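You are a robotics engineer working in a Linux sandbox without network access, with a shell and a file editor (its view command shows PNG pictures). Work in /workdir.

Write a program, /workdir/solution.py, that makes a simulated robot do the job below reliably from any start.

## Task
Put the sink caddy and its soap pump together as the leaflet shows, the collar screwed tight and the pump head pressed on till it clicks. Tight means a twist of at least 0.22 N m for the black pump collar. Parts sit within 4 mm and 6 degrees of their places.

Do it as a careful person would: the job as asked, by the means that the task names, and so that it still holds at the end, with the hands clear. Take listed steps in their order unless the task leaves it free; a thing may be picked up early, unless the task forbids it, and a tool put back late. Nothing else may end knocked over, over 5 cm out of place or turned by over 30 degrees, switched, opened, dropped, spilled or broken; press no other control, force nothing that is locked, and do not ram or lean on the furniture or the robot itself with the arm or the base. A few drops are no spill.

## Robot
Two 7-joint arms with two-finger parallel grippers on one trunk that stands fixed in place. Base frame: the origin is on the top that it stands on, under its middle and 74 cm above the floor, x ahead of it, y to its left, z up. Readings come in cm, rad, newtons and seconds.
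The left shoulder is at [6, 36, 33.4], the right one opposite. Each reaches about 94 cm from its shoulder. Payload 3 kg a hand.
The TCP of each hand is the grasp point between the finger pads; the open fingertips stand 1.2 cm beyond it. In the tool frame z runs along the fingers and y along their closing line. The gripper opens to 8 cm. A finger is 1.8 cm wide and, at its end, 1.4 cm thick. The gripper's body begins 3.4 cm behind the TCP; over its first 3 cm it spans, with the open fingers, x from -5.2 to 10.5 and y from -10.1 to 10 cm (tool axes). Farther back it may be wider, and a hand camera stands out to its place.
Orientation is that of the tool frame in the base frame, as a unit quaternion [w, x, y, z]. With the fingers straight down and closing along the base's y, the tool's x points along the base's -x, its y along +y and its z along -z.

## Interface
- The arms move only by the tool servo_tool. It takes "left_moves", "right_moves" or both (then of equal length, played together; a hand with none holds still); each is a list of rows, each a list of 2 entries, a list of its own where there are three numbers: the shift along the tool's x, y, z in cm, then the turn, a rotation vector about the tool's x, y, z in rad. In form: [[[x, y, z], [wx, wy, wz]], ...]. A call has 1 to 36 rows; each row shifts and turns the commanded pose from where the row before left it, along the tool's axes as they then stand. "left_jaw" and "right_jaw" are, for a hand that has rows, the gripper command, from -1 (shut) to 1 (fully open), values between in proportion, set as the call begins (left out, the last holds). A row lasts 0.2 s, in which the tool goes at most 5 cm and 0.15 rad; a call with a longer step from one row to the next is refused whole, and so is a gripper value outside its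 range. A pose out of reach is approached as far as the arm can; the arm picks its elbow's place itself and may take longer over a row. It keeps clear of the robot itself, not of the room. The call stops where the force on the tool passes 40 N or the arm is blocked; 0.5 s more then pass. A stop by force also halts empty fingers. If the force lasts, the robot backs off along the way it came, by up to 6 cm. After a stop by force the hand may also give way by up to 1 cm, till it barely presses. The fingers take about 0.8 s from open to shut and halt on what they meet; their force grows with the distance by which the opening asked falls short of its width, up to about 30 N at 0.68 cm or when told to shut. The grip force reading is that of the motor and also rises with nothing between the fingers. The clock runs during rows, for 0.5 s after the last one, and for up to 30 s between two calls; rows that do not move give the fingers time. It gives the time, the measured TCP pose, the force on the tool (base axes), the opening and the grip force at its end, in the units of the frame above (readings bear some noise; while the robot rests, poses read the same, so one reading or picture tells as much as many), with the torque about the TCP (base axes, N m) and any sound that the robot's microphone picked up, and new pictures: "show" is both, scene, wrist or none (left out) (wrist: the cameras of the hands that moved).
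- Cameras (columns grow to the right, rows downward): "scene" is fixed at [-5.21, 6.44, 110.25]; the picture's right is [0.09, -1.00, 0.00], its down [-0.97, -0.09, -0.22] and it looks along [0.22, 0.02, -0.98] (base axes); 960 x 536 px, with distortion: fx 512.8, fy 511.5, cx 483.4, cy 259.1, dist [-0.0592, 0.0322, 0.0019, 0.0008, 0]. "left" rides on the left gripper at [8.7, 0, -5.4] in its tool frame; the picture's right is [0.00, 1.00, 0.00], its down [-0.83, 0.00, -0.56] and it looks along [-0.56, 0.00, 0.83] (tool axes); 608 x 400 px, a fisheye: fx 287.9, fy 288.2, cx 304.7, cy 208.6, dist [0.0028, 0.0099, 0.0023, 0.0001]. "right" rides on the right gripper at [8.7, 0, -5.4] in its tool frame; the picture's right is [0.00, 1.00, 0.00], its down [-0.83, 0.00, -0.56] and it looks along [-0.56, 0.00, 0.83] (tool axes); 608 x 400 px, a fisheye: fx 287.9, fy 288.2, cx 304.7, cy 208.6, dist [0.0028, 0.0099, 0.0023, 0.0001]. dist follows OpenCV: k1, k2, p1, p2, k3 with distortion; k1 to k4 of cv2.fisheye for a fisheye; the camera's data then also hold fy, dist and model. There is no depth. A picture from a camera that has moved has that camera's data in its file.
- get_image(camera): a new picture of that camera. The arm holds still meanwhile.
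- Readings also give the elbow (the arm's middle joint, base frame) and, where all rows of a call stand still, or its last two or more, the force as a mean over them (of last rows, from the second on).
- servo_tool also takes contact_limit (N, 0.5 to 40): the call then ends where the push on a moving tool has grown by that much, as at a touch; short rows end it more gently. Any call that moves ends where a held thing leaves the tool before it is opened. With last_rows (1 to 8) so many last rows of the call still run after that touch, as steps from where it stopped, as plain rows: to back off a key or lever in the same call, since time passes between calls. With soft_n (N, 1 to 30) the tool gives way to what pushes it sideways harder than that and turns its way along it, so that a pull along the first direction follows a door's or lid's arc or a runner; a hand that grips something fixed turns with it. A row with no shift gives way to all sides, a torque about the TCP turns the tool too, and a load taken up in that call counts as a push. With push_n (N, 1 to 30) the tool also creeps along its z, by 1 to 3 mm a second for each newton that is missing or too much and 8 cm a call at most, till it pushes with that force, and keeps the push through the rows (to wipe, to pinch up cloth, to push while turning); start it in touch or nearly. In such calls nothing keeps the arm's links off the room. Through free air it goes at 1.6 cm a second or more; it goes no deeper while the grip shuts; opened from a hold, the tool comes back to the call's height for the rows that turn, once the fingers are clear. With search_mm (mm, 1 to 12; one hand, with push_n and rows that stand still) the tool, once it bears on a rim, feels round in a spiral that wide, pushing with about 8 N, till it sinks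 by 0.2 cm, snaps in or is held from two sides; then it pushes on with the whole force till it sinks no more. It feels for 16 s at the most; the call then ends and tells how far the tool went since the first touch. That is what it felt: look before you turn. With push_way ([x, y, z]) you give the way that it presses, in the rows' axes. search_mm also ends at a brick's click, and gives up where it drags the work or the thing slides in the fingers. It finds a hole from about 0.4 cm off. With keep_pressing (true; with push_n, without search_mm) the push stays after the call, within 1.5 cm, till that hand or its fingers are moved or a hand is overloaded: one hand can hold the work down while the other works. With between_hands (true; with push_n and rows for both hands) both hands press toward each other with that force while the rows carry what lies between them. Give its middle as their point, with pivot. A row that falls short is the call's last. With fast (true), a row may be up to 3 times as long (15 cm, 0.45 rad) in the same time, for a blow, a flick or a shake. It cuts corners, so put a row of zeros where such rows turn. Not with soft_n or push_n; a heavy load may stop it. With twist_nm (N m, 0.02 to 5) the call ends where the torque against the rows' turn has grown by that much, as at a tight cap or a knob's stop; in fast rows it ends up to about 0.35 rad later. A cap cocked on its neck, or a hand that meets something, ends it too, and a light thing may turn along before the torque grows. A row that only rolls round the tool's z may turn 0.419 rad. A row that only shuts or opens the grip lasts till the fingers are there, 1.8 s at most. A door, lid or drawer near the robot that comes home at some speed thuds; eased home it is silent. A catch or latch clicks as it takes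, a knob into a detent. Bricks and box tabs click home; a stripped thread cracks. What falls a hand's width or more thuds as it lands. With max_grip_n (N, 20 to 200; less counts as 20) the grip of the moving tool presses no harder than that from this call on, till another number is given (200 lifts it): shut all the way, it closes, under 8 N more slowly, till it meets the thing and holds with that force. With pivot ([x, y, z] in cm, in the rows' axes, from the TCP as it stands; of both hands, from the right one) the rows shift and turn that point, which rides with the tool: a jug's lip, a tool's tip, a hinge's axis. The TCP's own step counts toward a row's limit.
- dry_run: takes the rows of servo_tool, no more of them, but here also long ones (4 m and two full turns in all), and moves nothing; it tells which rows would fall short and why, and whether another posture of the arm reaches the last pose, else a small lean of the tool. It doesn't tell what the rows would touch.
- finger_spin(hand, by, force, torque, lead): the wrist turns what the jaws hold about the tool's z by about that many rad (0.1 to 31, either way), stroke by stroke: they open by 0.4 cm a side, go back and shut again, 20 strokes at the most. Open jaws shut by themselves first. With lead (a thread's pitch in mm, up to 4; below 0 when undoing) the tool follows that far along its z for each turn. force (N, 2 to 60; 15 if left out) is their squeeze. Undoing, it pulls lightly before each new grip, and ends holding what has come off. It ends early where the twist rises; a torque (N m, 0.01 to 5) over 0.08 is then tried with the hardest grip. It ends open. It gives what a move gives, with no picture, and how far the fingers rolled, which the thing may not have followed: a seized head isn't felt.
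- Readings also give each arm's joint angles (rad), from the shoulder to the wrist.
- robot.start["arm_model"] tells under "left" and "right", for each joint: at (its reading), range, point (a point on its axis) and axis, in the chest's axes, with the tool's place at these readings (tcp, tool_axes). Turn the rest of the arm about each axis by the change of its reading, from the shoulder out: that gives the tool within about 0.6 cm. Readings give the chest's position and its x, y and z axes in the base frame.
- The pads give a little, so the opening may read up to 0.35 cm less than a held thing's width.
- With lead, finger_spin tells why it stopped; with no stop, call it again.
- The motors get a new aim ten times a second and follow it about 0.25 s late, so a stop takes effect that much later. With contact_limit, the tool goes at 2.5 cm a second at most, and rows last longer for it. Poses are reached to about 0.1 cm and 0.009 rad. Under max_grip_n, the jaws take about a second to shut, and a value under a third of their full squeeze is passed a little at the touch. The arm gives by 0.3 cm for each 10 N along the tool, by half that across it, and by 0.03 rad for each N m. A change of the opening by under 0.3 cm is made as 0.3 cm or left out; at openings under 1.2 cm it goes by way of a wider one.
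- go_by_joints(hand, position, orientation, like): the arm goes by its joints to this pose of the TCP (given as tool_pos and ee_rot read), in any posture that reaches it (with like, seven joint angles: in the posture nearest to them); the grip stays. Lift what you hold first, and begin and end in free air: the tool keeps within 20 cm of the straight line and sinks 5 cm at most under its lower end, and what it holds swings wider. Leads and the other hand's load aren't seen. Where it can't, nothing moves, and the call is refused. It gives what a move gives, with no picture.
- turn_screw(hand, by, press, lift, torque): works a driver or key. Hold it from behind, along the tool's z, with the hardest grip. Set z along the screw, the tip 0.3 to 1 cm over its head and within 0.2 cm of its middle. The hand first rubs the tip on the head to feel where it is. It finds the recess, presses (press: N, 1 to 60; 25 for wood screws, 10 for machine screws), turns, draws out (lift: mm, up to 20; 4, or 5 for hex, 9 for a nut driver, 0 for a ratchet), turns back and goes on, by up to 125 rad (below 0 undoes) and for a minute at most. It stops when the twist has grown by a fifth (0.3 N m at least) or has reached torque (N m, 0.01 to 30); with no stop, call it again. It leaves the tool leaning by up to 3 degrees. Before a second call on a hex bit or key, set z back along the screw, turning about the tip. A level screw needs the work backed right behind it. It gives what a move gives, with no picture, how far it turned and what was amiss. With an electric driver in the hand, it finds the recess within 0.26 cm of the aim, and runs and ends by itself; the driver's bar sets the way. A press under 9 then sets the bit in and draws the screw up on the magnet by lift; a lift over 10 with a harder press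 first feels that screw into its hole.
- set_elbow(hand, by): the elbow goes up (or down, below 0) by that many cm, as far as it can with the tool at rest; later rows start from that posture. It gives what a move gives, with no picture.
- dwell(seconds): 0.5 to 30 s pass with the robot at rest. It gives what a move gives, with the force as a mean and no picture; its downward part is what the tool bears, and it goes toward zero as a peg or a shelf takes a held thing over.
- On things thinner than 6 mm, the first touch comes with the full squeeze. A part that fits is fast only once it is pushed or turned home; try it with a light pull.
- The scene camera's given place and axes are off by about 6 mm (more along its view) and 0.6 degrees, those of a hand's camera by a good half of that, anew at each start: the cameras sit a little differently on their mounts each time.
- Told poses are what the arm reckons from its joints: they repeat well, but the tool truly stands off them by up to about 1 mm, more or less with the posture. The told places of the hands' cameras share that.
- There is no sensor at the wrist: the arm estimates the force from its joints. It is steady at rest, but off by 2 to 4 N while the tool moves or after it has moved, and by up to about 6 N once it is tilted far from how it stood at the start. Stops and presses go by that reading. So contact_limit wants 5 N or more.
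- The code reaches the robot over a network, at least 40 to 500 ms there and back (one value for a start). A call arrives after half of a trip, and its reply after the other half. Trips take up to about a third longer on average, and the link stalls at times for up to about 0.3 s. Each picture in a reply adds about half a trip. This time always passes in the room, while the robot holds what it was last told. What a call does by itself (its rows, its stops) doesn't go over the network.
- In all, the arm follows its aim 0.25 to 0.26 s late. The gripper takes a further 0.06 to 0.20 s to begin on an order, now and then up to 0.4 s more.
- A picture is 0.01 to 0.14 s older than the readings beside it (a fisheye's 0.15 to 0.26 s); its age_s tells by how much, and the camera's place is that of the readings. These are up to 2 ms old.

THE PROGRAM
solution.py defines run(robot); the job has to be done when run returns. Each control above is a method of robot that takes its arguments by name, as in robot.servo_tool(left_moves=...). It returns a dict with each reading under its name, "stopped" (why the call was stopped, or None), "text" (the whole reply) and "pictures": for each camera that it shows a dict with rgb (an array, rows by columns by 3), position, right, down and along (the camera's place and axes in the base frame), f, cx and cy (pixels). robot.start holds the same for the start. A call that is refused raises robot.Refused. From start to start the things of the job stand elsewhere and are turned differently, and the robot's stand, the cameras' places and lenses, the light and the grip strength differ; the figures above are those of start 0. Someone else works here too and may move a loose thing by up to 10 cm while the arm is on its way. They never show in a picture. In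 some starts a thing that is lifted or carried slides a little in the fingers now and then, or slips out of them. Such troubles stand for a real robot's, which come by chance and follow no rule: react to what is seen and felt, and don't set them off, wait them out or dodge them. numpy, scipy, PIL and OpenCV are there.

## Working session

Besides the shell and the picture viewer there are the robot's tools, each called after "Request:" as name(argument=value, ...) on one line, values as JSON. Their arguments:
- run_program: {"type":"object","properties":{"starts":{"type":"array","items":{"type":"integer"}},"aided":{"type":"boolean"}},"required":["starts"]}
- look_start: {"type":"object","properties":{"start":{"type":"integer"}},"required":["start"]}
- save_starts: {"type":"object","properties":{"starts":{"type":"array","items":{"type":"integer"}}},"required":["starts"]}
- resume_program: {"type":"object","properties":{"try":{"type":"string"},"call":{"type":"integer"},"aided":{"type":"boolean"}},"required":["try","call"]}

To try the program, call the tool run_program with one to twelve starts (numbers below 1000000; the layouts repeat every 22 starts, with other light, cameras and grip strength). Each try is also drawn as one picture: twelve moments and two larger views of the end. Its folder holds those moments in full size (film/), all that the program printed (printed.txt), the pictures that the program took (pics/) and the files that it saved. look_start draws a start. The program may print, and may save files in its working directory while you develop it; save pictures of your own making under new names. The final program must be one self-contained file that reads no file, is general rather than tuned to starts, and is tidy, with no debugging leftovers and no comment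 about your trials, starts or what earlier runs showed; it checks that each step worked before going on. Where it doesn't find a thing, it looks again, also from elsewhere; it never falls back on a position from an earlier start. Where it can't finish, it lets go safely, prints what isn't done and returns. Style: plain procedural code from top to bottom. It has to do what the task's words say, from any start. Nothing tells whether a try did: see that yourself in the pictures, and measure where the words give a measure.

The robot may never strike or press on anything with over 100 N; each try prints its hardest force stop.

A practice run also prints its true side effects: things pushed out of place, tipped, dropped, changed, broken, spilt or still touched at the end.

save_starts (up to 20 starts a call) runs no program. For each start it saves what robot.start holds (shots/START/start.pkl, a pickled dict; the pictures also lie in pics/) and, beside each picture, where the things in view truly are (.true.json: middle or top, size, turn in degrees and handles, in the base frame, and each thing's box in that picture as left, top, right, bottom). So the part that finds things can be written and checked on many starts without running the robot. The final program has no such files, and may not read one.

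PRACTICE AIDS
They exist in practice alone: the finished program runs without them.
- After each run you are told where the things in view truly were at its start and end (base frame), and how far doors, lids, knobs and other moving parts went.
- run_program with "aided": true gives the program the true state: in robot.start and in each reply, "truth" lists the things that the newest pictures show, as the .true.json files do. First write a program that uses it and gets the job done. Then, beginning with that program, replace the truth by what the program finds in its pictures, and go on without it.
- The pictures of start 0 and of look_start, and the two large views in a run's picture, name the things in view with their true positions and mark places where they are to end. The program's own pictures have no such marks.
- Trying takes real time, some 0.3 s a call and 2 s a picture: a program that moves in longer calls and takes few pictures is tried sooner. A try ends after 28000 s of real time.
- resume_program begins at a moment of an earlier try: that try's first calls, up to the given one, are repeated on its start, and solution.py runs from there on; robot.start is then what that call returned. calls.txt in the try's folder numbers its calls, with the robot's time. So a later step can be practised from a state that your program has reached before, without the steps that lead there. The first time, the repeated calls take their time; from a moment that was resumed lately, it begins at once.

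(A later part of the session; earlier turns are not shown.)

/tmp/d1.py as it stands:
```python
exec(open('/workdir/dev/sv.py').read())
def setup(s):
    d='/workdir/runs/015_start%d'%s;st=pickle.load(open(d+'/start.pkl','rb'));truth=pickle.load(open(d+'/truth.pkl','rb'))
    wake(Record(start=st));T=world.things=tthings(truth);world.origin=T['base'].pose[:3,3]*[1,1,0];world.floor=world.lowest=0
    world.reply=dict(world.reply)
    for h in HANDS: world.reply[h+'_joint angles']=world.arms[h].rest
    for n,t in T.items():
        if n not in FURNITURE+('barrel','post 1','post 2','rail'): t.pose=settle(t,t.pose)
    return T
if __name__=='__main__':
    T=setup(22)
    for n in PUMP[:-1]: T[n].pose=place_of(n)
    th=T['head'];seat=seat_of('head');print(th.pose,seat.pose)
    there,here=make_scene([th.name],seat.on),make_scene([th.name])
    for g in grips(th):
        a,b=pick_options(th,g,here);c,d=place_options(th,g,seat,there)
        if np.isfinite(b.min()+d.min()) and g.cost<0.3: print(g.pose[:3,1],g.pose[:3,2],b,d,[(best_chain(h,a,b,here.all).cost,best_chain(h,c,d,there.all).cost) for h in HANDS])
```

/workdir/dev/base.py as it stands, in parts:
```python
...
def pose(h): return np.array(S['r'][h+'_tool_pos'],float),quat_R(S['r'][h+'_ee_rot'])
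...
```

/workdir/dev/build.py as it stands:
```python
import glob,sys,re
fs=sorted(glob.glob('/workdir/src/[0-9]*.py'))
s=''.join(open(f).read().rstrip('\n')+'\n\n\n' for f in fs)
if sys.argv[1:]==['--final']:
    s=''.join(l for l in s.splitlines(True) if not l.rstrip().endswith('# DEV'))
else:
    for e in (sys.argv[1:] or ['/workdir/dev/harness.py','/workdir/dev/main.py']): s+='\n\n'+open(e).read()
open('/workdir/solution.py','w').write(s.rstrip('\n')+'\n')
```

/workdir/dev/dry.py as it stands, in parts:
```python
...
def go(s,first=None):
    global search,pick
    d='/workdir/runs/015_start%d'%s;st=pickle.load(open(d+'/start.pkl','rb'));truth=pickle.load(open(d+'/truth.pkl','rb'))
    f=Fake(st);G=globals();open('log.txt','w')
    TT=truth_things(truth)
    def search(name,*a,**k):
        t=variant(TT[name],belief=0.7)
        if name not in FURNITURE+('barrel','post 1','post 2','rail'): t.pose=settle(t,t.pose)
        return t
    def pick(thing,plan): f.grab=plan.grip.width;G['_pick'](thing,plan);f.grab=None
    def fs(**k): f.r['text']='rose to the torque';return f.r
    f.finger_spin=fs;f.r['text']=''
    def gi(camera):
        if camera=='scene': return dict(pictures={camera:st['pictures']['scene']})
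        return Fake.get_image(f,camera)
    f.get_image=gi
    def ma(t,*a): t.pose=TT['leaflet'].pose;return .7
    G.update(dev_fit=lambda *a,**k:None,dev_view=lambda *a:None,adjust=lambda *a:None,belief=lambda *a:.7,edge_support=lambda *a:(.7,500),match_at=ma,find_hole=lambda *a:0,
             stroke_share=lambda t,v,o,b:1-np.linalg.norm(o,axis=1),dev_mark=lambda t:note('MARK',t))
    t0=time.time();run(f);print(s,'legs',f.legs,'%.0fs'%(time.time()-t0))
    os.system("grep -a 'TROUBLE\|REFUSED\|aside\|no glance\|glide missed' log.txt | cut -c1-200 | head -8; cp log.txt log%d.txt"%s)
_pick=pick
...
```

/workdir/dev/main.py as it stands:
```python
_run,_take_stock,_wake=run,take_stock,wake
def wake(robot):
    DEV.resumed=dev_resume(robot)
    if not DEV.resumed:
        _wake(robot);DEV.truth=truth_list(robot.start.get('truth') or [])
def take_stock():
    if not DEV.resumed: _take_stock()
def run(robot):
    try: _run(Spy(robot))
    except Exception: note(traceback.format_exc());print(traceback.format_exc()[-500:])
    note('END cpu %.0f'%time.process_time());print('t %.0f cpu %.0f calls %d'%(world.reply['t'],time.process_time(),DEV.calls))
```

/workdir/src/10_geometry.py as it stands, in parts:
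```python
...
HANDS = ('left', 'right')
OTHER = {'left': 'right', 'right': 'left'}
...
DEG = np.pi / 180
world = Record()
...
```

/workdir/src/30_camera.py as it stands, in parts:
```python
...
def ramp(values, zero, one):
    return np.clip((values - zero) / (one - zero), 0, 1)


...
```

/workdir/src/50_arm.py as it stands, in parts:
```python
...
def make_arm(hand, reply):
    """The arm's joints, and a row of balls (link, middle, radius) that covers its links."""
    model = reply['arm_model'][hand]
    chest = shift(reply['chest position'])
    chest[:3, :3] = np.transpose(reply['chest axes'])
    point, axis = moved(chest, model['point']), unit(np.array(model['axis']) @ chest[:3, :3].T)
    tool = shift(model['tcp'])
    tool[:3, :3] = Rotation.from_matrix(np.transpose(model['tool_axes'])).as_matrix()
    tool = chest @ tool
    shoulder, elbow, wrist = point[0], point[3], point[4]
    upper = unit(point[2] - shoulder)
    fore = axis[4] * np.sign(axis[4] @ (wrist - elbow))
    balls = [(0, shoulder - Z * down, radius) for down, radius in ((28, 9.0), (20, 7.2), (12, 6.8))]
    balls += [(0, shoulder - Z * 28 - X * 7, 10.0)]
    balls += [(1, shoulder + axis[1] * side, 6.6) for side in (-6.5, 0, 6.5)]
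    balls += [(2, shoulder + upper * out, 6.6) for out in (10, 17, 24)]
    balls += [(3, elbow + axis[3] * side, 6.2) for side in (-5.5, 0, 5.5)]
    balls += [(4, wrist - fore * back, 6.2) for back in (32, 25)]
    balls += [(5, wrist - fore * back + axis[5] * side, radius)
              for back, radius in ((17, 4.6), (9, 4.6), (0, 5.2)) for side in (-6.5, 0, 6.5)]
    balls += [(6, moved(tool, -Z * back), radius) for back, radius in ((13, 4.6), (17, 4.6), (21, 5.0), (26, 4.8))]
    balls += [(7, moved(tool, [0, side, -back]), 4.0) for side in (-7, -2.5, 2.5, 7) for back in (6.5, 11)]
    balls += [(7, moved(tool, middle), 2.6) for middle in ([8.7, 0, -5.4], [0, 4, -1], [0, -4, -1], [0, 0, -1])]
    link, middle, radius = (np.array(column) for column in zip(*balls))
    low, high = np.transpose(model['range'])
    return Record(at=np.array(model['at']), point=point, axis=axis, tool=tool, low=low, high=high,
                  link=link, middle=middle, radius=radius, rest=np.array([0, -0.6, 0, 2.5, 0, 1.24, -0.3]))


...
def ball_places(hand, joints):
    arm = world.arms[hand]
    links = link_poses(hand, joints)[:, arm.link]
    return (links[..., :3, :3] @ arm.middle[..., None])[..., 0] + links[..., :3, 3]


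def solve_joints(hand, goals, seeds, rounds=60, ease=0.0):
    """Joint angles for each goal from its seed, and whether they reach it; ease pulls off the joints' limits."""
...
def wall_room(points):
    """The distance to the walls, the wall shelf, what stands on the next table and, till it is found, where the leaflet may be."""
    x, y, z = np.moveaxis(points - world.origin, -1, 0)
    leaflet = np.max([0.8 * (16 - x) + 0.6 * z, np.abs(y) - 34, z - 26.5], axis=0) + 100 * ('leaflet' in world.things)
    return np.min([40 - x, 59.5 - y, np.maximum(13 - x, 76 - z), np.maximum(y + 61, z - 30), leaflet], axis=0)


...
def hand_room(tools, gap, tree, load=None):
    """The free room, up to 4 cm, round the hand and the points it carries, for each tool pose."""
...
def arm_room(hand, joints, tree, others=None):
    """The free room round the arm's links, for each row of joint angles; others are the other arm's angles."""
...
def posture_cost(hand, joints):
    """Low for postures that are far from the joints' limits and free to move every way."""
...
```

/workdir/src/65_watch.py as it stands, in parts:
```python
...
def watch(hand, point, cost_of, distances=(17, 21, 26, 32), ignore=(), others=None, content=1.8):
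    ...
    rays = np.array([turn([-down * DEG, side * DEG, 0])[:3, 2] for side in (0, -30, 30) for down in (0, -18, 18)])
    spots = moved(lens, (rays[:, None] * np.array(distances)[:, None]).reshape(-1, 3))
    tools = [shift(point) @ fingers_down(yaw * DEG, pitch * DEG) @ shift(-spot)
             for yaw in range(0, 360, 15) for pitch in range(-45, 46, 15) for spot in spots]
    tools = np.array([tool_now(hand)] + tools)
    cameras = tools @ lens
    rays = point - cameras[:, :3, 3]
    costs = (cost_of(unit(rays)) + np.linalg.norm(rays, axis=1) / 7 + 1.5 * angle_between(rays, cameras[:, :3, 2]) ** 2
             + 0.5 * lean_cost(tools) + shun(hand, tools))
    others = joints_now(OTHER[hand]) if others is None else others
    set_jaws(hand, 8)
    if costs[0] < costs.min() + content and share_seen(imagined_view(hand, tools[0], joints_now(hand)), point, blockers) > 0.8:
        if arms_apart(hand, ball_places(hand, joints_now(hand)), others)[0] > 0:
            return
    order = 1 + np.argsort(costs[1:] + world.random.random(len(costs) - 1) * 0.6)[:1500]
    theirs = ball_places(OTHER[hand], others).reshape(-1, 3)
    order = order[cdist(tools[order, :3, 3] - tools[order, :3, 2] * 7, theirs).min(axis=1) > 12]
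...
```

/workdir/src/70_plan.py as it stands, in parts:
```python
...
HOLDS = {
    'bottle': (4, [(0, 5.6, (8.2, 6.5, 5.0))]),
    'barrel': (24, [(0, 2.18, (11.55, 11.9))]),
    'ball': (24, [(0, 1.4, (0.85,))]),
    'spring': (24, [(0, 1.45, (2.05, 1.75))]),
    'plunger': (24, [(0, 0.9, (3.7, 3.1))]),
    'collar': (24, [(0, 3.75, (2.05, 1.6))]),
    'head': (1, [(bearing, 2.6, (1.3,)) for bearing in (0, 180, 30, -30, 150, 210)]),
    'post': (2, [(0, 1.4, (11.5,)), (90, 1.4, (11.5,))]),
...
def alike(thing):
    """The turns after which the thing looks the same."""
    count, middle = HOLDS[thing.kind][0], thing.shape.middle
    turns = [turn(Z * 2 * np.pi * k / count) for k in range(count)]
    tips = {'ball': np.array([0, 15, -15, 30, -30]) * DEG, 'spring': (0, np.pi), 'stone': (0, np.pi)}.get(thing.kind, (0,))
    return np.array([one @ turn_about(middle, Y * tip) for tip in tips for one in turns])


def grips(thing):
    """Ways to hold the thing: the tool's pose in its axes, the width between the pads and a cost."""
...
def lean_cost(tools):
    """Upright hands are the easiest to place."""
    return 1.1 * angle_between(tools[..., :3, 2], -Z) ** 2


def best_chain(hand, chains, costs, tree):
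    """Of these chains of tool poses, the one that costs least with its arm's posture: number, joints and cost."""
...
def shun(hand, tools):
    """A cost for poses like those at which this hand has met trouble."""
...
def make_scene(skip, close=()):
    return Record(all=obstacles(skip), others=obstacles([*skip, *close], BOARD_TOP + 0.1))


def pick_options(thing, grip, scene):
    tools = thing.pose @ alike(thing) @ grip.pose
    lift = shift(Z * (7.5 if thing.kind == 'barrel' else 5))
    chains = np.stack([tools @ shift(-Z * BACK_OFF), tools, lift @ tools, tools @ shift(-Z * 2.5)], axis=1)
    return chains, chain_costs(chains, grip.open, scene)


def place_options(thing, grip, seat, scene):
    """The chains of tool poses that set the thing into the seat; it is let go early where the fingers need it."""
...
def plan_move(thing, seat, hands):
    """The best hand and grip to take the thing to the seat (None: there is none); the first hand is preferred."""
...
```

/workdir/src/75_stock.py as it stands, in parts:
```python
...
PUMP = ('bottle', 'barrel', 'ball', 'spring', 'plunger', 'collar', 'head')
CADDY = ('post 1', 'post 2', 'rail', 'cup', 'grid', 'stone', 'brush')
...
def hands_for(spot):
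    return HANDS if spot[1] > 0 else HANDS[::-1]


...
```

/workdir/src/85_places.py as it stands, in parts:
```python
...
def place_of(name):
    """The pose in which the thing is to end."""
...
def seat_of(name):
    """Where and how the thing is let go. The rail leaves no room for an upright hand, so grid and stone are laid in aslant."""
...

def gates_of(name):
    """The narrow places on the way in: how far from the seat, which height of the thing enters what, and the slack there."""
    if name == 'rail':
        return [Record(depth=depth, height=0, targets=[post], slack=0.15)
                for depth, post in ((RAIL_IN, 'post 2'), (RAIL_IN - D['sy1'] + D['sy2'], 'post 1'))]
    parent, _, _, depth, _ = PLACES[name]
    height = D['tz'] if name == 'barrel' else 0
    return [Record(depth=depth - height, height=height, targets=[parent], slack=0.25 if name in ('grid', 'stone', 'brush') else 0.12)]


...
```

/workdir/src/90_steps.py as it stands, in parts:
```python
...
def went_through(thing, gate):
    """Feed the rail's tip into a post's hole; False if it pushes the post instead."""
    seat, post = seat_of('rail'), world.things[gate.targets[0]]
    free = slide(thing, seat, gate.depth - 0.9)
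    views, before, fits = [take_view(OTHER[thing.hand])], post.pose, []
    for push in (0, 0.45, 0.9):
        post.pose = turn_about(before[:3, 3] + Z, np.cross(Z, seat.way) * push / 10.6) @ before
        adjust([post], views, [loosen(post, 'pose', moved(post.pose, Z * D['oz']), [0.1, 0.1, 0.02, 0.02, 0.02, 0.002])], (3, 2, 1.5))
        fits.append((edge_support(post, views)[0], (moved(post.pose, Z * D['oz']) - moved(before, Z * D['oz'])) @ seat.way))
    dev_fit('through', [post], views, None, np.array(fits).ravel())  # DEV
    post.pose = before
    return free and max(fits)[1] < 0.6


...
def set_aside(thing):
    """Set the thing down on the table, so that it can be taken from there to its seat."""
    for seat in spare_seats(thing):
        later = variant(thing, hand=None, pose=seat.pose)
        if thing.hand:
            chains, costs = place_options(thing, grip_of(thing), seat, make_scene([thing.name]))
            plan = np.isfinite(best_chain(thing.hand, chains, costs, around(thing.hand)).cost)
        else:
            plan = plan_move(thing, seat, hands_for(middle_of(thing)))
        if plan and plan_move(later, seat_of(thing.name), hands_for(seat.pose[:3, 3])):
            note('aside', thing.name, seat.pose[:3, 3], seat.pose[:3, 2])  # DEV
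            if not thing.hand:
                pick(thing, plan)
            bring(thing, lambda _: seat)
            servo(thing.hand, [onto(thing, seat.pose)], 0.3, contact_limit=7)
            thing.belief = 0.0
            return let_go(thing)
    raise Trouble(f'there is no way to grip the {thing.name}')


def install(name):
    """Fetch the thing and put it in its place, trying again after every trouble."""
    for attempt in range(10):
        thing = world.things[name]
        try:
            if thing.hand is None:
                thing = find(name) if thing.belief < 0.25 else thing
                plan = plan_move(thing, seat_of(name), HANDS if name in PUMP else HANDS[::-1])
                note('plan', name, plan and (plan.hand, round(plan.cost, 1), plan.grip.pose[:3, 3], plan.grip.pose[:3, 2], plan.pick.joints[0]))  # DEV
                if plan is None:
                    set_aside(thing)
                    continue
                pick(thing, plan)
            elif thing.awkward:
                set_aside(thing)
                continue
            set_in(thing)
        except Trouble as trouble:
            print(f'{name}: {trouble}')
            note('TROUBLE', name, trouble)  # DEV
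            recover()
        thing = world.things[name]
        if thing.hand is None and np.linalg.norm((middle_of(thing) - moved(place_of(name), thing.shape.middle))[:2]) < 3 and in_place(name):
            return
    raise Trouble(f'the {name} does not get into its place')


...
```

```bash
cd /workdir; cat > /tmp/d3.py <<'E'
exec(open('/tmp/d1.py').read().split("if __name__")[0])
T=setup(22)
def parts(hand,q,tree):
    arm=world.arms[hand];balls=ball_places(hand,q);links=(arm.link>1)&(arm.link<7)
    outer, inner = arm.link >= 5, arm.link <= 1
    folded = np.linalg.norm(balls[:, outer, None] - balls[:, None, inner], axis=3) - arm.radius[inner]
    folded -= (arm.radius + np.where(arm.link == 7, 1.5, 0.5))[outer, None]
    i,j=np.unravel_index(folded[0].argmin(),folded[0].shape)
    return 'wall %.1f fold %.1f link %d ball %d vs %d'%((wall_room(balls)-1.5-arm.radius)[0,links].min(),folded.min(),arm.link[outer][i],np.flatnonzero(outer)[i],j)
HOLDS['head']=(1,[(b,2.6,(1.3,)) for b in (0,180,15,-15,165,195,30,-30,150,210,42,-42,138,222)])
th=T['head'];here=make_scene([th.name]);rng=np.random.default_rng(0);hand='left';arm=world.arms[hand]
for g in grips(th):
    a,b=pick_options(th,g,here)
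    if not np.isfinite(b.min()) or g.cost>0.3: continue
    q,ok=solve_joints(hand,np.repeat(a[:,1],200,0),rng.uniform(arm.low,arm.high,(200,7)),90,0.1)
    if not ok.any(): continue
    q=q[ok];r=arm_room(hand,q,here.all,world.arms[OTHER[hand]].rest);k=r.argmax()
    if r.max()>-3.5: print(a[0,1,:3,2],a[0,1,:3,0],r.max().round(1),q[k],posture_cost(hand,q[k:k+1]),parts(hand,q[k],here.all))
E
OPENBLAS_NUM_THREADS=1 python /tmp/d3.py | cut -c1-220
```

```text
[-0.23 -0.67 -0.71] [-0.23 -0.67  0.71] -2.0 [-1.33  0.3   0.42  3.02  0.23  0.61  0.12] [2.62] wall -0.4 fold -2.0 link 7 ball 37 vs 0
[-0.14 -0.21 -0.97] [ 0.54  0.8  -0.26] -1.8 [ 2.49 -0.38  2.74  2.99 -2.   -0.14 -1.22] [6.41] wall 0.6 fold -1.8 link 7 ball 28 vs 0
[-0.28 -0.41 -0.87] [-0.48 -0.72  0.5 ] -3.3 [-0.65  0.62 -0.19  2.65 -2.71 -0.44 -3.44] [3.6] wall -1.4 fold -3.3 link 7 ball 36 vs 0
[-0.05 -0.71 -0.71] [-0.05 -0.71  0.71] -2.9 [-0.87  0.27  0.01  3.02  0.74  0.67 -0.14] [2.69] wall -1.4 fold -2.9 link 7 ball 37 vs 0
[-0. -0. -1.] [ 0.75  0.66 -0.  ] -2.5 [-1.14  0.28  0.26  3.02 -2.69  0.16 -0.62] [4.63] wall 2.4 fold -2.5 link 7 ball 30 vs 0
[-0.2  -0.17 -0.97] [ 0.73  0.63 -0.26] -0.8 [-0.34  0.41 -0.59  2.98 -1.97 -0.19 -1.39] [3.87] wall 2.6 fold -0.8 link 7 ball 30 vs 0
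[-0. -0. -1.] [ 0.87  0.48 -0.  ] -2.0 [ 0.13  0.28 -0.25  3.02  2.7   0.16  0.83] [4.69] wall 13.6 fold -2.0 link 7 ball 30 vs 0
[-0.23 -0.13 -0.97] [ 0.84  0.47 -0.26] -0.5 [ 2.31 -0.43 -2.47  2.97  2.01 -0.19  1.49] [4.59] wall 5.8 fold -0.5 link 7 ball 39 vs 0
```

```bash
cd /workdir; python - <<'E'
def sub(f,a,b,n=1):
    s=open(f).read();assert a in s,(f,a);open(f,'w').write(s.replace(a,b) if n==0 else s.replace(a,b,n))
sub('src/50_arm.py',"((28, 9.0), (20, 7.2), (12, 6.8))","((28, 7.2), (20, 6.8), (12, 6.8))")
sub('src/70_plan.py',"for bearing in (0, 180, 30, -30, 150, 210)]","for bearing in (0, 180, 20, -20, 160, 200, 38, -38, 142, 218)]")
sub('dev/dry.py','''os.system("grep''','''os.system(r"grep''')
E
python dev/build.py; export OPENBLAS_NUM_THREADS=1; timeout 560 python dev/dry.py 22 2>&1 | tail -20; grep -a "plan \|MARK" /tmp/fk/log.txt | cut -c1-200 | sed 's/array//g; s/np.float64//g' | tail -32
```

```text
[227 t271 r133] TROUBLE head the left hand did not arrive (out of reach)
[299 t363 r164] no glance: the right camera finds no place to look from
[299 t363 r165] no glance: the right camera finds no place to look from
[317 t424 r170] no glance: the right camera finds no place to look from
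[317 t424 r171] no glance: the right camera finds no place to look from
[323 t429 r173] no glance: the right camera finds no place to look from
head: the left hand did not arrive (out of reach)
rail: the rail does not go in
rail: the rail does not go in
rail: the rail does not go in
rail: the rail does not go in
rail: no free way for the right arm
rail: the rail does not go in
rail: the rail does not go in
rail: the rail does not go in
rail: the rail does not go in
rail: no free way for the right arm
Giving up, as the rail does not get into its place. Not done: rail, cup, grid, stone, brush.
t 884 cpu 266 calls 595
22 legs 134 265s
[39 t46 r13] MARK bottle
[39 t46 r14] plan bottle ('left', (1.5), ([0.13, 0.  , 8.68]), ([-0.26,  0.  , -0.97]), ([-0.4 , -0.21,  0.01,  2.79, -0.05,  0.76, -0.63]))
[63 t71 r19] MARK barrel
[63 t71 r20] plan barrel ('left', (1.7), ([-0.  ,  0.  , 12.05]), ([ 0.,  0., -1.]), ([ 0.22, -0.17,  0.  ,  2.65,  0.  ,  0.66,  0.5 ]))
[87 t100 r25] MARK ball
[87 t100 r28] plan ball ('left', (1.4), ([-0.  ,  0.  ,  1.35]), ([ 0.,  0., -1.]), ([ 0.32,  0.18, -0.2 ,  2.61,  0.11,  0.35,  1.72]))
[111 t124 r35] MARK spring
[111 t124 r56] plan spring ('right', (3.1), ([-0.  ,  0.  ,  2.55]), ([ 0.,  0., -1.]), ([ 1.24,  0.55, -0.  ,  1.93,  0.  ,  0.67, -0.31]))
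[138 t157 r61] MARK plunger
[138 t157 r64] plan plunger ('left', (1.6), ([-0.13,  0.  ,  4.18]), ([ 0.26,  0.  , -0.97]), ([ 0.01, -0.1 , -0.02,  2.82,  0.09,  0.68, -2.99]))
[163 t183 r69] MARK collar
[163 t183 r105] plan collar ('right', (3.7), ([-0.25,  0.  ,  2.48]), ([ 0.5 ,  0.  , -0.87]), ([ 0.68,  1.05,  0.79,  1.44, -0.49,  0.83, -1.37]))
[201 t236 r115] MARK head
[201 t236 r129] plan head ('left', (9.8), ([-0.12,  0.04,  1.78]), ([ 0.24, -0.09, -0.97]), ([-1.7 ,  0.36,  1.23,  2.87,  2.59, -0.45,  0.97]))
[232 t273 r134] MARK post 1
[232 t273 r135] plan post 1 ('right', (0.9), ([ 0.13,  0.  , 11.98]), ([-0.26,  0.  , -0.97]), ([ 0.48,  0.  ,  0.03,  2.43, -0.29,  0.87, -0.81]))
[258 t312 r140] MARK post 2
[258 t312 r140] plan post 2 ('right', (0.7), ([-0.,  0., 12.]), ([ 0.,  0., -1.]), ([ 0.27, -0.15, -0.  ,  2.63, -0.  ,  0.66, -1.26]))
[282 t338 r144] MARK rail
[282 t338 r159] plan rail ('left', (5.2), ([-0.48,  0.  , 19.32]), ([0.97, 0.  , 0.26]), ([ 1.11,  0.71,  0.1 ,  1.7 ,  0.47,  0.66, -2.39]))
```

```bash
cd /workdir; cat > /tmp/d4.py <<'E'
exec(open('/tmp/d1.py').read().split("if __name__")[0])
T=setup(int(sys.argv[1]))
for n in PUMP+CADDY[:2]: T[n].pose=place_of(n)
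th=T['rail'];seat=seat_of('rail');print(th.pose[:3,2],seat.way)
there,here=make_scene([th.name],seat.on),make_scene([th.name])
for g in grips(th):
    a,b=pick_options(th,g,here);c,d=place_options(th,g,seat,there)
    if g.cost<0.6 and np.isfinite(b.min()): print(g.pose[:3,3],g.pose[:3,2],b.min().round(1),d.min().round(1),np.array([(best_chain(h,a,b,here.all).cost,best_chain(h,c,d,there.all).cost) for h in HANDS]).ravel())
for n in CADDY[2:4]: T[n].pose=place_of(n)
for n in ('grid','stone'):
  for roll in (29,31,33,35,38,41):
    LAY_ROLL=roll*DEG;th=T[n];seat=seat_of(n);there=make_scene([th.name],seat.on)
    out=[]
    for g in grips(th):
        if abs(g.pose[2,2])>0.99:
            tools=seat.pose@alike(th)[:2]@g.pose;out.append(hand_room(tools,g.width+1,there.all))
    print(n,roll,out)
  T[n].pose=place_of(n)
E
OPENBLAS_NUM_THREADS=1 python /tmp/d4.py 22| cut -c1-220
```

```text
[-1.    0.03  0.  ] [-0.  1. -0.]
[ 0.48  0.   19.32] [-0.97  0.    0.26] 0.1 1.2 [1.07 2.73  inf 1.67]
[ 0.82  0.   19.23] [-0.97  0.    0.26] 0.1 1.2 [0.93 2.72  inf 1.66]
[ 0.5   0.   19.45] [-1.  0. -0.] 0.0 1.2 [1.18 2.69 4.34 1.73]
[ 0.85  0.   19.45] [-1.  0. -0.] 0.0 1.2 [1.17 2.69 4.23 1.72]
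[ 0.48  0.   19.58] [-0.97  0.   -0.26] 0.1 1.2 [2.7  3.11  inf 1.77]
[ 0.82  0.   19.67] [-0.97  0.   -0.26] 0.1 1.2 [2.37 3.11  inf 1.76]
[ 0.43  0.   19.7 ] [-0.87  0.   -0.5 ] 0.4 1.2 [ inf 4.06  inf 1.83]
[ 0.74  0.   19.88] [-0.87  0.   -0.5 ] 0.3 1.2 [ inf 4.11  inf 1.83]
[-0.25  0.   19.88] [ 0.5   0.   -0.87] 2.4 1.5 [inf inf inf inf]
[-0.42  0.   20.19] [ 0.5   0.   -0.87] 2.0 1.5 [inf inf inf inf]
[-0.35  0.   19.8 ] [ 0.71  0.   -0.71] 0.8 1.3 [ inf  inf  inf 2.62]
[-0.6   0.   20.05] [ 0.71  0.   -0.71] 0.8 1.3 [ inf  inf  inf 2.72]
[-0.43  0.   19.7 ] [ 0.87  0.   -0.5 ] 0.4 1.2 [ inf 3.96  inf 1.85]
[-0.74  0.   19.88] [ 0.87  0.   -0.5 ] 0.3 1.2 [ inf 4.01  inf 1.84]
[-0.48  0.   19.58] [ 0.97  0.   -0.26] 0.1 1.2 [2.45 3.01  inf 1.9 ]
[-0.82  0.   19.67] [ 0.97  0.   -0.26] 0.1 1.2 [2.12 3.01  inf 1.89]
[-0.5   0.   19.45] [1. 0. 0.] 0.0 1.2 [0.84 2.47 3.92 2.3 ]
[-0.85  0.   19.45] [1. 0. 0.] 0.0 1.2 [0.8  2.47 4.   2.31]
[-0.48  0.   19.32] [0.97 0.   0.26] 0.1 1.2 [1.1  2.21  inf 2.52]
[-0.82  0.   19.23] [0.97 0.   0.26] 0.1 1.2 [0.96 2.24  inf 2.52]
grid 29 [array([ 0.37, -0.42]), array([ 0.44, -0.39])]
grid 31 [array([ 0.36, -0.27]), array([ 0.47, -0.22])]
grid 33 [array([ 0.34, -0.16]), array([ 0.68, -0.03])]
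grid 35 [array([0.33, 0.01]), array([0.67, 0.18])]
grid 38 [array([0.32, 0.32]), array([0.65, 0.56])]
grid 41 [array([0.31, 0.31]), array([0.64, 0.64])]
stone 29 [array([ 0.09, -1.32]), array([ 0.44, -1.15])]
stone 31 [array([ 0.04, -1.23]), array([ 0.39, -1.05])]
stone 33 [array([-0.  , -1.03]), array([ 0.35, -0.85])]
stone 35 [array([-0.05, -0.88]), array([ 0.3 , -0.68])]
stone 38 [array([-0.11, -0.59]), array([ 0.24, -0.47])]
stone 41 [array([-0.17, -0.27]), array([ 0.18, -0.18])]
```

```bash
cd /workdir; python - <<'E'
def sub(f,a,b,n=1):
    s=open(f).read();assert a in s,(f,a);open(f,'w').write(s.replace(a,b) if n==0 else s.replace(a,b,n))
f='src/90_steps.py'
sub(f,"max(fits)[1] < 0.6","max(fits, key=lambda entry: entry[0])[1] < 0.6")
sub(f,"plan_move(later, seat_of(thing.name), hands_for(seat.pose[:3, 3]))","plan_move(later, seat_of(thing.name), setting_hands(thing.name))")
sub(f,"HANDS if name in PUMP else HANDS[::-1])","setting_hands(name))")
sub('src/85_places.py',"def gates_of(",'''def setting_hands(name):
    """The hands that may set the thing in, the better one first; the rail's has to leave room for the other's camera."""
    return HANDS if name in PUMP else ('right',) if name == 'rail' else HANDS[::-1]


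def gates_of(''')
E
python dev/build.py; export OPENBLAS_NUM_THREADS=1; timeout 560 python dev/dry.py 22 2>&1 | tail -20; grep -a "plan \|watch" /tmp/fk/log.txt | cut -c1-200 | sed 's/array//g; s/np.float64//g' | tail -22
```

```text
[226 t271 r130] glide missed left None [0.21 0.24 0.18] [-0.  0. -0.] [ 0.08 -0.93  0.86  3.02  0.86  0.76 -0.21] rose to the torque
[227 t271 r130] glide missed left None [0.19 0.21 0.16] [-0.  0. -0.] [ 0.07 -0.94  0.86  3.02  0.87  0.76 -0.21] rose to the torque
[227 t271 r130] TROUBLE head the left hand did not arrive (out of reach)
[378 t466 r192] aside stone [18.11  5.8   0.1 ] [0. 0. 1.]
[412 t524 r219] no glance: no free way for the right arm
[412 t524 r236] no glance: no free way for the right arm
[412 t524 r243] aside stone [18.11  5.8   0.1 ] [0. 0. 1.]
[452 t582 r277] aside stone [18.11  5.8   0.1 ] [0. 0. 1.]
head: the left hand did not arrive (out of reach)
Giving up, as the stone does not get into its place. Not done: stone, brush.
t 998 cpu 537 calls 740
22 legs 270 536s
[592 t784 r391] watch left 7.49 [13.51 -7.42 17.59] [-0.24  0.75  1.54  2.46 -0.67  0.93  1.56]
[599 t796 r396] watch right 3.77 [ 19.19 -20.87   5.94] [ 0.88  0.17  0.04  2.8  -0.12  0.96 -0.02]
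[601 t798 r406] watch right 5.6 [12.7  -9.46  6.67] [0.99 0.09 0.2  2.82 0.46 0.72 0.25]
[603 t800 r407] plan stone None
[623 t825 r415] watch left 4.55 [23.11  0.74 19.88] [ 1.12 -0.24 -0.    2.73 -0.    0.65 -2.81]
[626 t832 r420] watch left 6.18 [27.33 16.43 17.53] [ 0.75 -0.37  0.    2.87 -0.01  0.9  -0.03]
[631 t840 r424] watch left 7.49 [13.51 -7.42 17.59] [-0.24  0.75  1.54  2.46 -0.67  0.93  1.56]
[638 t852 r427] watch right 3.36 [ 16.72 -13.62   6.36] [ 1.08  0.23 -0.05  2.66  0.21  1.03  0.06]
[640 t855 r443] watch right 6.84 [ 19.17 -29.49   4.22] [ 1.57  0.44 -1.05  2.91  0.79  1.03 -0.37]
[643 t859 r444] plan stone None
[663 t885 r452] watch left 4.55 [23.11  0.74 19.88] [ 1.12 -0.24 -0.    2.73 -0.    0.65 -2.81]
[666 t891 r456] watch left 6.18 [27.33 16.43 17.53] [ 0.75 -0.37  0.    2.87 -0.01  0.9  -0.03]
[670 t899 r461] watch left 7.49 [13.51 -7.42 17.59] [-0.24  0.75  1.54  2.46 -0.67  0.93  1.56]
[677 t911 r467] watch right 3.49 [ 18.4  -15.82   6.36] [ 0.96  0.2  -0.08  2.71  0.31  1.01  0.07]
[679 t913 r481] watch right 7.41 [ 19.17 -29.49   4.22] [ 0.45  0.16 -0.14  2.95  0.32  0.82 -0.02]
[681 t915 r482] plan stone None
[702 t940 r492] watch left 4.55 [23.11  0.74 19.88] [ 1.12 -0.24 -0.    2.73 -0.    0.65 -2.81]
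[705 t947 r497] watch left 6.18 [27.33 16.43 17.53] [ 0.75 -0.37  0.    2.87 -0.01  0.9  -0.03]
[709 t954 r504] watch left 7.49 [13.51 -7.42 17.59] [-0.24  0.75  1.54  2.46 -0.67  0.93  1.56]
[716 t967 r508] watch right 3.59 [ 19.45 -18.38   6.36] [ 0.85  0.16 -0.13  2.78  0.41  0.97  0.08]
[718 t969 r527] watch right 6.76 [12.7  -9.46  6.67] [ 1.31  0.09 -0.11  2.81  0.5   0.73  0.22]
[720 t971 r528] plan stone None
```

```bash
cd /workdir; python - <<'E'
def sub(f,a,b,n=1):
    s=open(f).read();assert a in s,(f,a);open(f,'w').write(s.replace(a,b) if n==0 else s.replace(a,b,n))
sub('src/65_watch.py',"+ 0.5 * lean_cost(tools) + shun(hand, tools))","+ 0.5 * lean_cost(tools) + 2 * ramp(tools[:, 2, 3], 12, 4) + shun(hand, tools))")
E
python dev/build.py; cat > dev/lg.sh <<'E'
#!/bin/bash
# lg.sh DIR [pattern] : compact log
grep -a -E "${2:-.}" /workdir/runs/$1/log.txt | sed -E 's/array|np.float64//g; s/ +/ /g; s/\[ /[/g; s/ \]/]/g; s/ r[0-9]+\]/]/; s/, /,/g' | cut -c1-${3:-230}
E
chmod +x dev/lg.sh
```

```text
(no output)
```

Request:
run_program(starts=[22,23,27,30], aided=true)

```text
start 22: the program ran to its end; ended at 956 s after 323 calls; force stops 0; side effects: none; picture: runs/017_start22/film.png
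truly, at the start (base frame, cm): square soap bottle middle [35.6, 48.0, 6.3], turned 75.0 degrees; white pump barrel middle [46.7, 26.8, 6.7], turned -89.0 degrees; steel valve ball middle [49.2, 31.7, 1.5], turned 37.0 degrees; pump spring middle [26.1, 23.2, 1.9], turned -16.0 degrees; pump plunger middle [35.7, 35.2, 3.0], turned -1.0 degrees; square rail post middle [46.9, -18.1, 7.5], turned -2.0 degrees; square rail post middle [46.7, -24.5, 7.5], turned -2.0 degrees; steel cloth rail middle [35.5, -32.0, 2.7], turned -92.0 degrees; slatted drip grid middle [23.1, -17.6, 1.4], turned 96.0 degrees; scouring stone middle [9.2, -21.1, 1.3], turned -164.0 degrees; orange brush cup middle [40.2, -16.2, 2.9], turned -18.0 degrees; wooden palm brush middle [38.2, -25.3, 4.5], turned -92.0 degrees; black pump collar middle [22.9, 36.8, 1.9], turned -4.0 degrees; steel pump head middle [17.1, 43.4, 1.2], turned 161.0 degrees; caddy leaflet middle [63.8, 5.5, 13.3], turned -89.0 degrees; blue pump board middle [38.1, 33.9, 2.5], turned -89.0 degrees
truly, at the end (base frame, cm): square soap bottle middle [32.6, 15.6, 6.4], turned 91.0 degrees; pump plunger middle [32.6, 15.5, 14.4], turned -62.0 degrees; square rail post middle [46.9, -18.1, 7.5], turned -2.0 degrees; square rail post middle [46.7, -24.5, 7.5], turned -2.0 degrees; steel cloth rail middle [35.5, -32.0, 2.7], turned -92.0 degrees; slatted drip grid middle [23.1, -17.6, 1.4], turned 96.0 degrees; scouring stone middle [9.2, -21.1, 1.3], turned -164.0 degrees; orange brush cup middle [40.2, -16.2, 2.9], turned -18.0 degrees; wooden palm brush middle [38.2, -25.3, 4.5], turned -92.0 degrees; black pump collar middle [32.6, 15.6, 12.4], turned -15.0 degrees; steel pump head middle [17.1, 43.4, 1.2], turned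 161.0 degrees; blue pump board middle [38.1, 33.9, 2.5], turned -89.0 degrees; blue caddy board middle [37.2, -24.0, 1.4], turned -92.0 degrees
head: the left hand did not arrive (out of reach)
head: the left hand did not arrive (out of reach)
head: the left hand did not arrive (out of reach)
head: the left hand did not arrive (out of reach)
head: the left hand did not arrive (out of reach)
head: the left hand did not arrive (out of reach)
head: the left hand did not arrive (out of reach)
head: the left hand did not arrive (out of reach)
head: the left hand did not arrive (out of reach)
head: the left hand did not arrive (out of reach)
Giving up, as the head does not get into its place. Not done: head, post 1, post 2, rail, cup, grid, stone, brush.
t 956 cpu 626 calls 303

start 23: the program ran to its end; ended at 1635 s after 571 calls; force stops 0; side effects: none; picture: runs/017_start23/film.png
truly, at the start (base frame, cm): square soap bottle middle [47.8, 49.0, 6.6], turned 140.0 degrees; white pump barrel middle [45.3, 32.6, 6.7], turned -90.0 degrees; steel valve ball middle [38.7, 28.4, 1.5], turned -1.0 degrees; pump spring middle [32.1, 40.7, 1.9], turned 77.0 degrees; pump plunger middle [49.5, 37.3, 3.0], turned -179.0 degrees; square rail post middle [46.1, -11.9, 7.5], turned 1.0 degrees; square rail post middle [46.1, -18.3, 7.5], turned 1.0 degrees; steel cloth rail middle [35.2, -26.2, 2.7], turned -89.0 degrees; slatted drip grid middle [22.4, -12.3, 1.4], turned -18.0 degrees; scouring stone middle [11.7, -14.5, 1.3], turned 47.0 degrees; orange brush cup middle [39.4, -10.7, 2.9], turned 155.0 degrees; wooden palm brush middle [37.6, -19.4, 4.5], turned -89.0 degrees; black pump collar middle [17.3, 53.8, 1.4], turned -15.0 degrees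; steel pump head middle [18.4, 33.3, 1.2], turned 79.0 degrees; caddy leaflet middle [64.6, 13.7, 13.3], turned -89.0 degrees; blue pump board middle [36.8, 39.8, 2.5], turned -90.0 degrees
truly, at the end (base frame, cm): square soap bottle middle [32.6, 20.7, 6.4], turned 91.0 degrees; pump plunger middle [32.5, 20.6, 14.4], turned -54.0 degrees; square rail post middle [46.1, -11.9, 7.5], turned 1.0 degrees; square rail post middle [46.1, -18.3, 7.5], turned 1.0 degrees; steel cloth rail middle [35.2, -26.2, 2.7], turned -89.0 degrees; slatted drip grid middle [22.4, -12.3, 1.4], turned -18.0 degrees; scouring stone middle [11.7, -14.5, 1.3], turned 47.0 degrees; orange brush cup middle [39.4, -10.7, 2.9], turned 155.0 degrees; wooden palm brush middle [37.6, -19.4, 4.5], turned -89.0 degrees; black pump collar middle [32.6, 20.7, 12.4], turned -39.0 degrees; steel pump head middle [18.4, 33.3, 1.2], turned 79.0 degrees; blue pump board middle [36.8, 39.8, 2.5], turned -90.0 degrees; blue caddy board middle [36.6, -18.2, 1.4], turned -89.0 degrees; caddy leaflet middle [64.6, 13.7, 13.3], turned -89.0 degrees
collar: the left hand did not arrive (stopped in row 2 (left hand): the force on the tool changed by as much as was asked; the commanded pose now lies on the row's line, as far along as the tool got)
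collar: the collar does not go in
collar: the collar does not go in
collar: the collar does not go in
collar: the collar does not go in
collar: the collar does not go in
head: the right hand did not arrive (out of reach)
head: the right hand did not arrive (out of reach)
head: the right hand did not arrive (out of reach)
head: the right hand did not arrive (out of reach)
head: the right hand did not arrive (out of reach)
head: the right hand did not arrive (out of reach)
head: the right hand did not arrive (out of reach)
head: the right hand did not arrive (out of reach)
head: the right hand did not arrive (out of reach)
head: the right hand did not arrive (out of reach)
Giving up, as the head does not get into its place. Not done: head, post 1, post 2, rail, cup, grid, stone, brush.
t 1634 cpu 484 calls 527

start 27: the program ran to its end; ended at 414 s after 169 calls; force stops 0; side effects: none; picture: runs/017_start27/film.png
truly, at the start (base frame, cm): square soap bottle middle [40.5, 40.0, 6.6], turned 40.0 degrees; white pump barrel middle [43.9, 32.3, 6.7], turned -89.0 degrees; steel valve ball middle [48.6, 36.7, 1.5], turned -89.0 degrees; pump spring middle [34.0, 34.4, 1.9], turned -77.0 degrees; pump plunger middle [40.0, 31.6, 3.0], turned 39.0 degrees; square rail post middle [45.8, -11.7, 7.5], turned 2.0 degrees; square rail post middle [46.0, -18.1, 7.5], turned 2.0 degrees; steel cloth rail middle [35.2, -26.3, 2.7], turned -88.0 degrees; slatted drip grid middle [22.9, -12.1, 1.5], turned -172.0 degrees; scouring stone middle [20.0, -22.0, 1.7], turned 15.0 degrees; orange brush cup middle [38.8, -8.3, 2.9], turned -166.0 degrees; wooden palm brush middle [31.0, -19.9, 4.5], turned -176.0 degrees; black pump collar middle [27.6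, 37.7, 2.2], turned 76.0 degrees; steel pump head middle [20.4, 38.2, 2.0], turned -81.0 degrees; caddy leaflet middle [64.2, 6.4, 13.3], turned -91.0 degrees; blue pump board middle [35.2, 39.3, 2.5], turned -89.0 degrees
truly, at the end (base frame, cm): square soap bottle middle [32.5, 20.7, 6.4], turned 0.0 degrees; white pump barrel middle [32.5, 20.7, 7.5], turned -110.0 degrees; steel valve ball middle [54.0, 25.5, 0.7], turned -9.0 degrees; pump spring middle [34.0, 34.4, 1.9], turned -77.0 degrees; pump plunger middle [40.0, 31.6, 3.0], turned 39.0 degrees; square rail post middle [45.8, -11.7, 7.5], turned 2.0 degrees; square rail post middle [46.0, -18.1, 7.5], turned 2.0 degrees; steel cloth rail middle [35.2, -26.3, 2.7], turned -88.0 degrees; slatted drip grid middle [22.9, -12.1, 1.5], turned -172.0 degrees; scouring stone middle [20.0, -22.0, 1.7], turned 15.0 degrees; orange brush cup middle [38.8, -8.3, 2.9], turned -166.0 degrees; wooden palm brush middle [31.0, -19.9, 4.5], turned -176.0 degrees; black pump collar middle [27.6, 37.7, 2.2], turned 76.0 degrees; steel pump head middle [20.4, 38.2, 2.0], turned -81.0 degrees; blue pump board middle [35.2, 39.3, 2.5], turned -89.0 degrees; blue caddy board middle [36.5, -18.2, 1.4], turned -88.0 degrees
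ball: the ball is not where it was
ball: there is no way to grip the ball
ball: there is no way to grip the ball
ball: there is no way to grip the ball
ball: there is no way to grip the ball
ball: there is no way to grip the ball
ball: there is no way to grip the ball
ball: there is no way to grip the ball
ball: there is no way to grip the ball
Giving up, as the ball does not get into its place. Not done: ball, spring, plunger, collar, head, post 1, post 2, rail, cup, grid, stone, brush.
t 414 cpu 281 calls 169

start 30: the program ran to its end; ended at 431 s after 154 calls; force stops 0; side effects: none; picture: runs/017_start30/film.png
truly, at the start (base frame, cm): square soap bottle middle [48.3, 47.9, 6.6], turned 5.0 degrees; white pump barrel middle [45.3, 32.6, 6.7], turned -90.0 degrees; steel valve ball middle [33.3, 26.4, 0.7], turned -139.0 degrees; pump spring middle [37.5, 38.2, 1.9], turned 145.0 degrees; pump plunger middle [50.3, 33.5, 3.0], turned 105.0 degrees; square rail post middle [46.3, -12.0, 7.5], turned 0.0 degrees; square rail post middle [46.3, -18.4, 7.5], turned 0.0 degrees; steel cloth rail middle [35.2, -26.3, 2.7], turned -90.0 degrees; slatted drip grid middle [23.9, -10.3, 1.5], turned 101.0 degrees; scouring stone middle [17.6, -25.4, 1.3], turned -171.0 degrees; orange brush cup middle [38.2, -9.5, 2.9], turned 138.0 degrees; wooden palm brush middle [37.8, -18.3, 4.5], turned 105.0 degrees; black pump collar middle [26.1, 36.0, 2.2], turned 91.0 degrees; caddy leaflet middle [64.9, -0.1, 13.3], turned -90.0 degrees; blue pump board middle [36.8, 39.8, 2.5], turned -90.0 degrees; green caddy base middle [34.0, 10.8, 1.2], turned -90.0 degrees
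truly, at the end (base frame, cm): square soap bottle middle [48.3, 47.9, 6.6], turned 5.0 degrees; white pump barrel middle [45.3, 32.6, 6.7], turned -90.0 degrees; steel valve ball middle [33.3, 26.4, 0.7], turned -139.0 degrees; pump spring middle [37.5, 38.2, 1.9], turned 145.0 degrees; pump plunger middle [50.3, 33.5, 3.0], turned 105.0 degrees; square rail post middle [46.3, -12.0, 7.5], turned 0.0 degrees; square rail post middle [46.3, -18.4, 7.5], turned 0.0 degrees; steel cloth rail middle [35.2, -26.3, 2.7], turned -90.0 degrees; slatted drip grid middle [23.9, -10.3, 1.5], turned 101.0 degrees; scouring stone middle [17.6, -25.4, 1.3], turned -171.0 degrees; orange brush cup middle [38.2, -9.5, 2.9], turned 138.0 degrees; wooden palm brush middle [37.8, -18.3, 4.5], turned 105.0 degrees; black pump collar middle [26.1, 36.0, 2.2], turned 91.0 degrees; steel pump head middle [15.9, 45.1, 1.2], turned -162.0 degrees; blue pump board middle [36.8, 39.8, 2.5], turned -90.0 degrees; blue caddy board middle [36.8, -18.2, 1.4], turned -90.0 degrees
Giving up, as the post 1 is not to be found. Not done: bottle, barrel, ball, spring, plunger, collar, head, post 1, post 2, rail, cup, grid, stone, brush.
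t 431 cpu 323 calls 154
```

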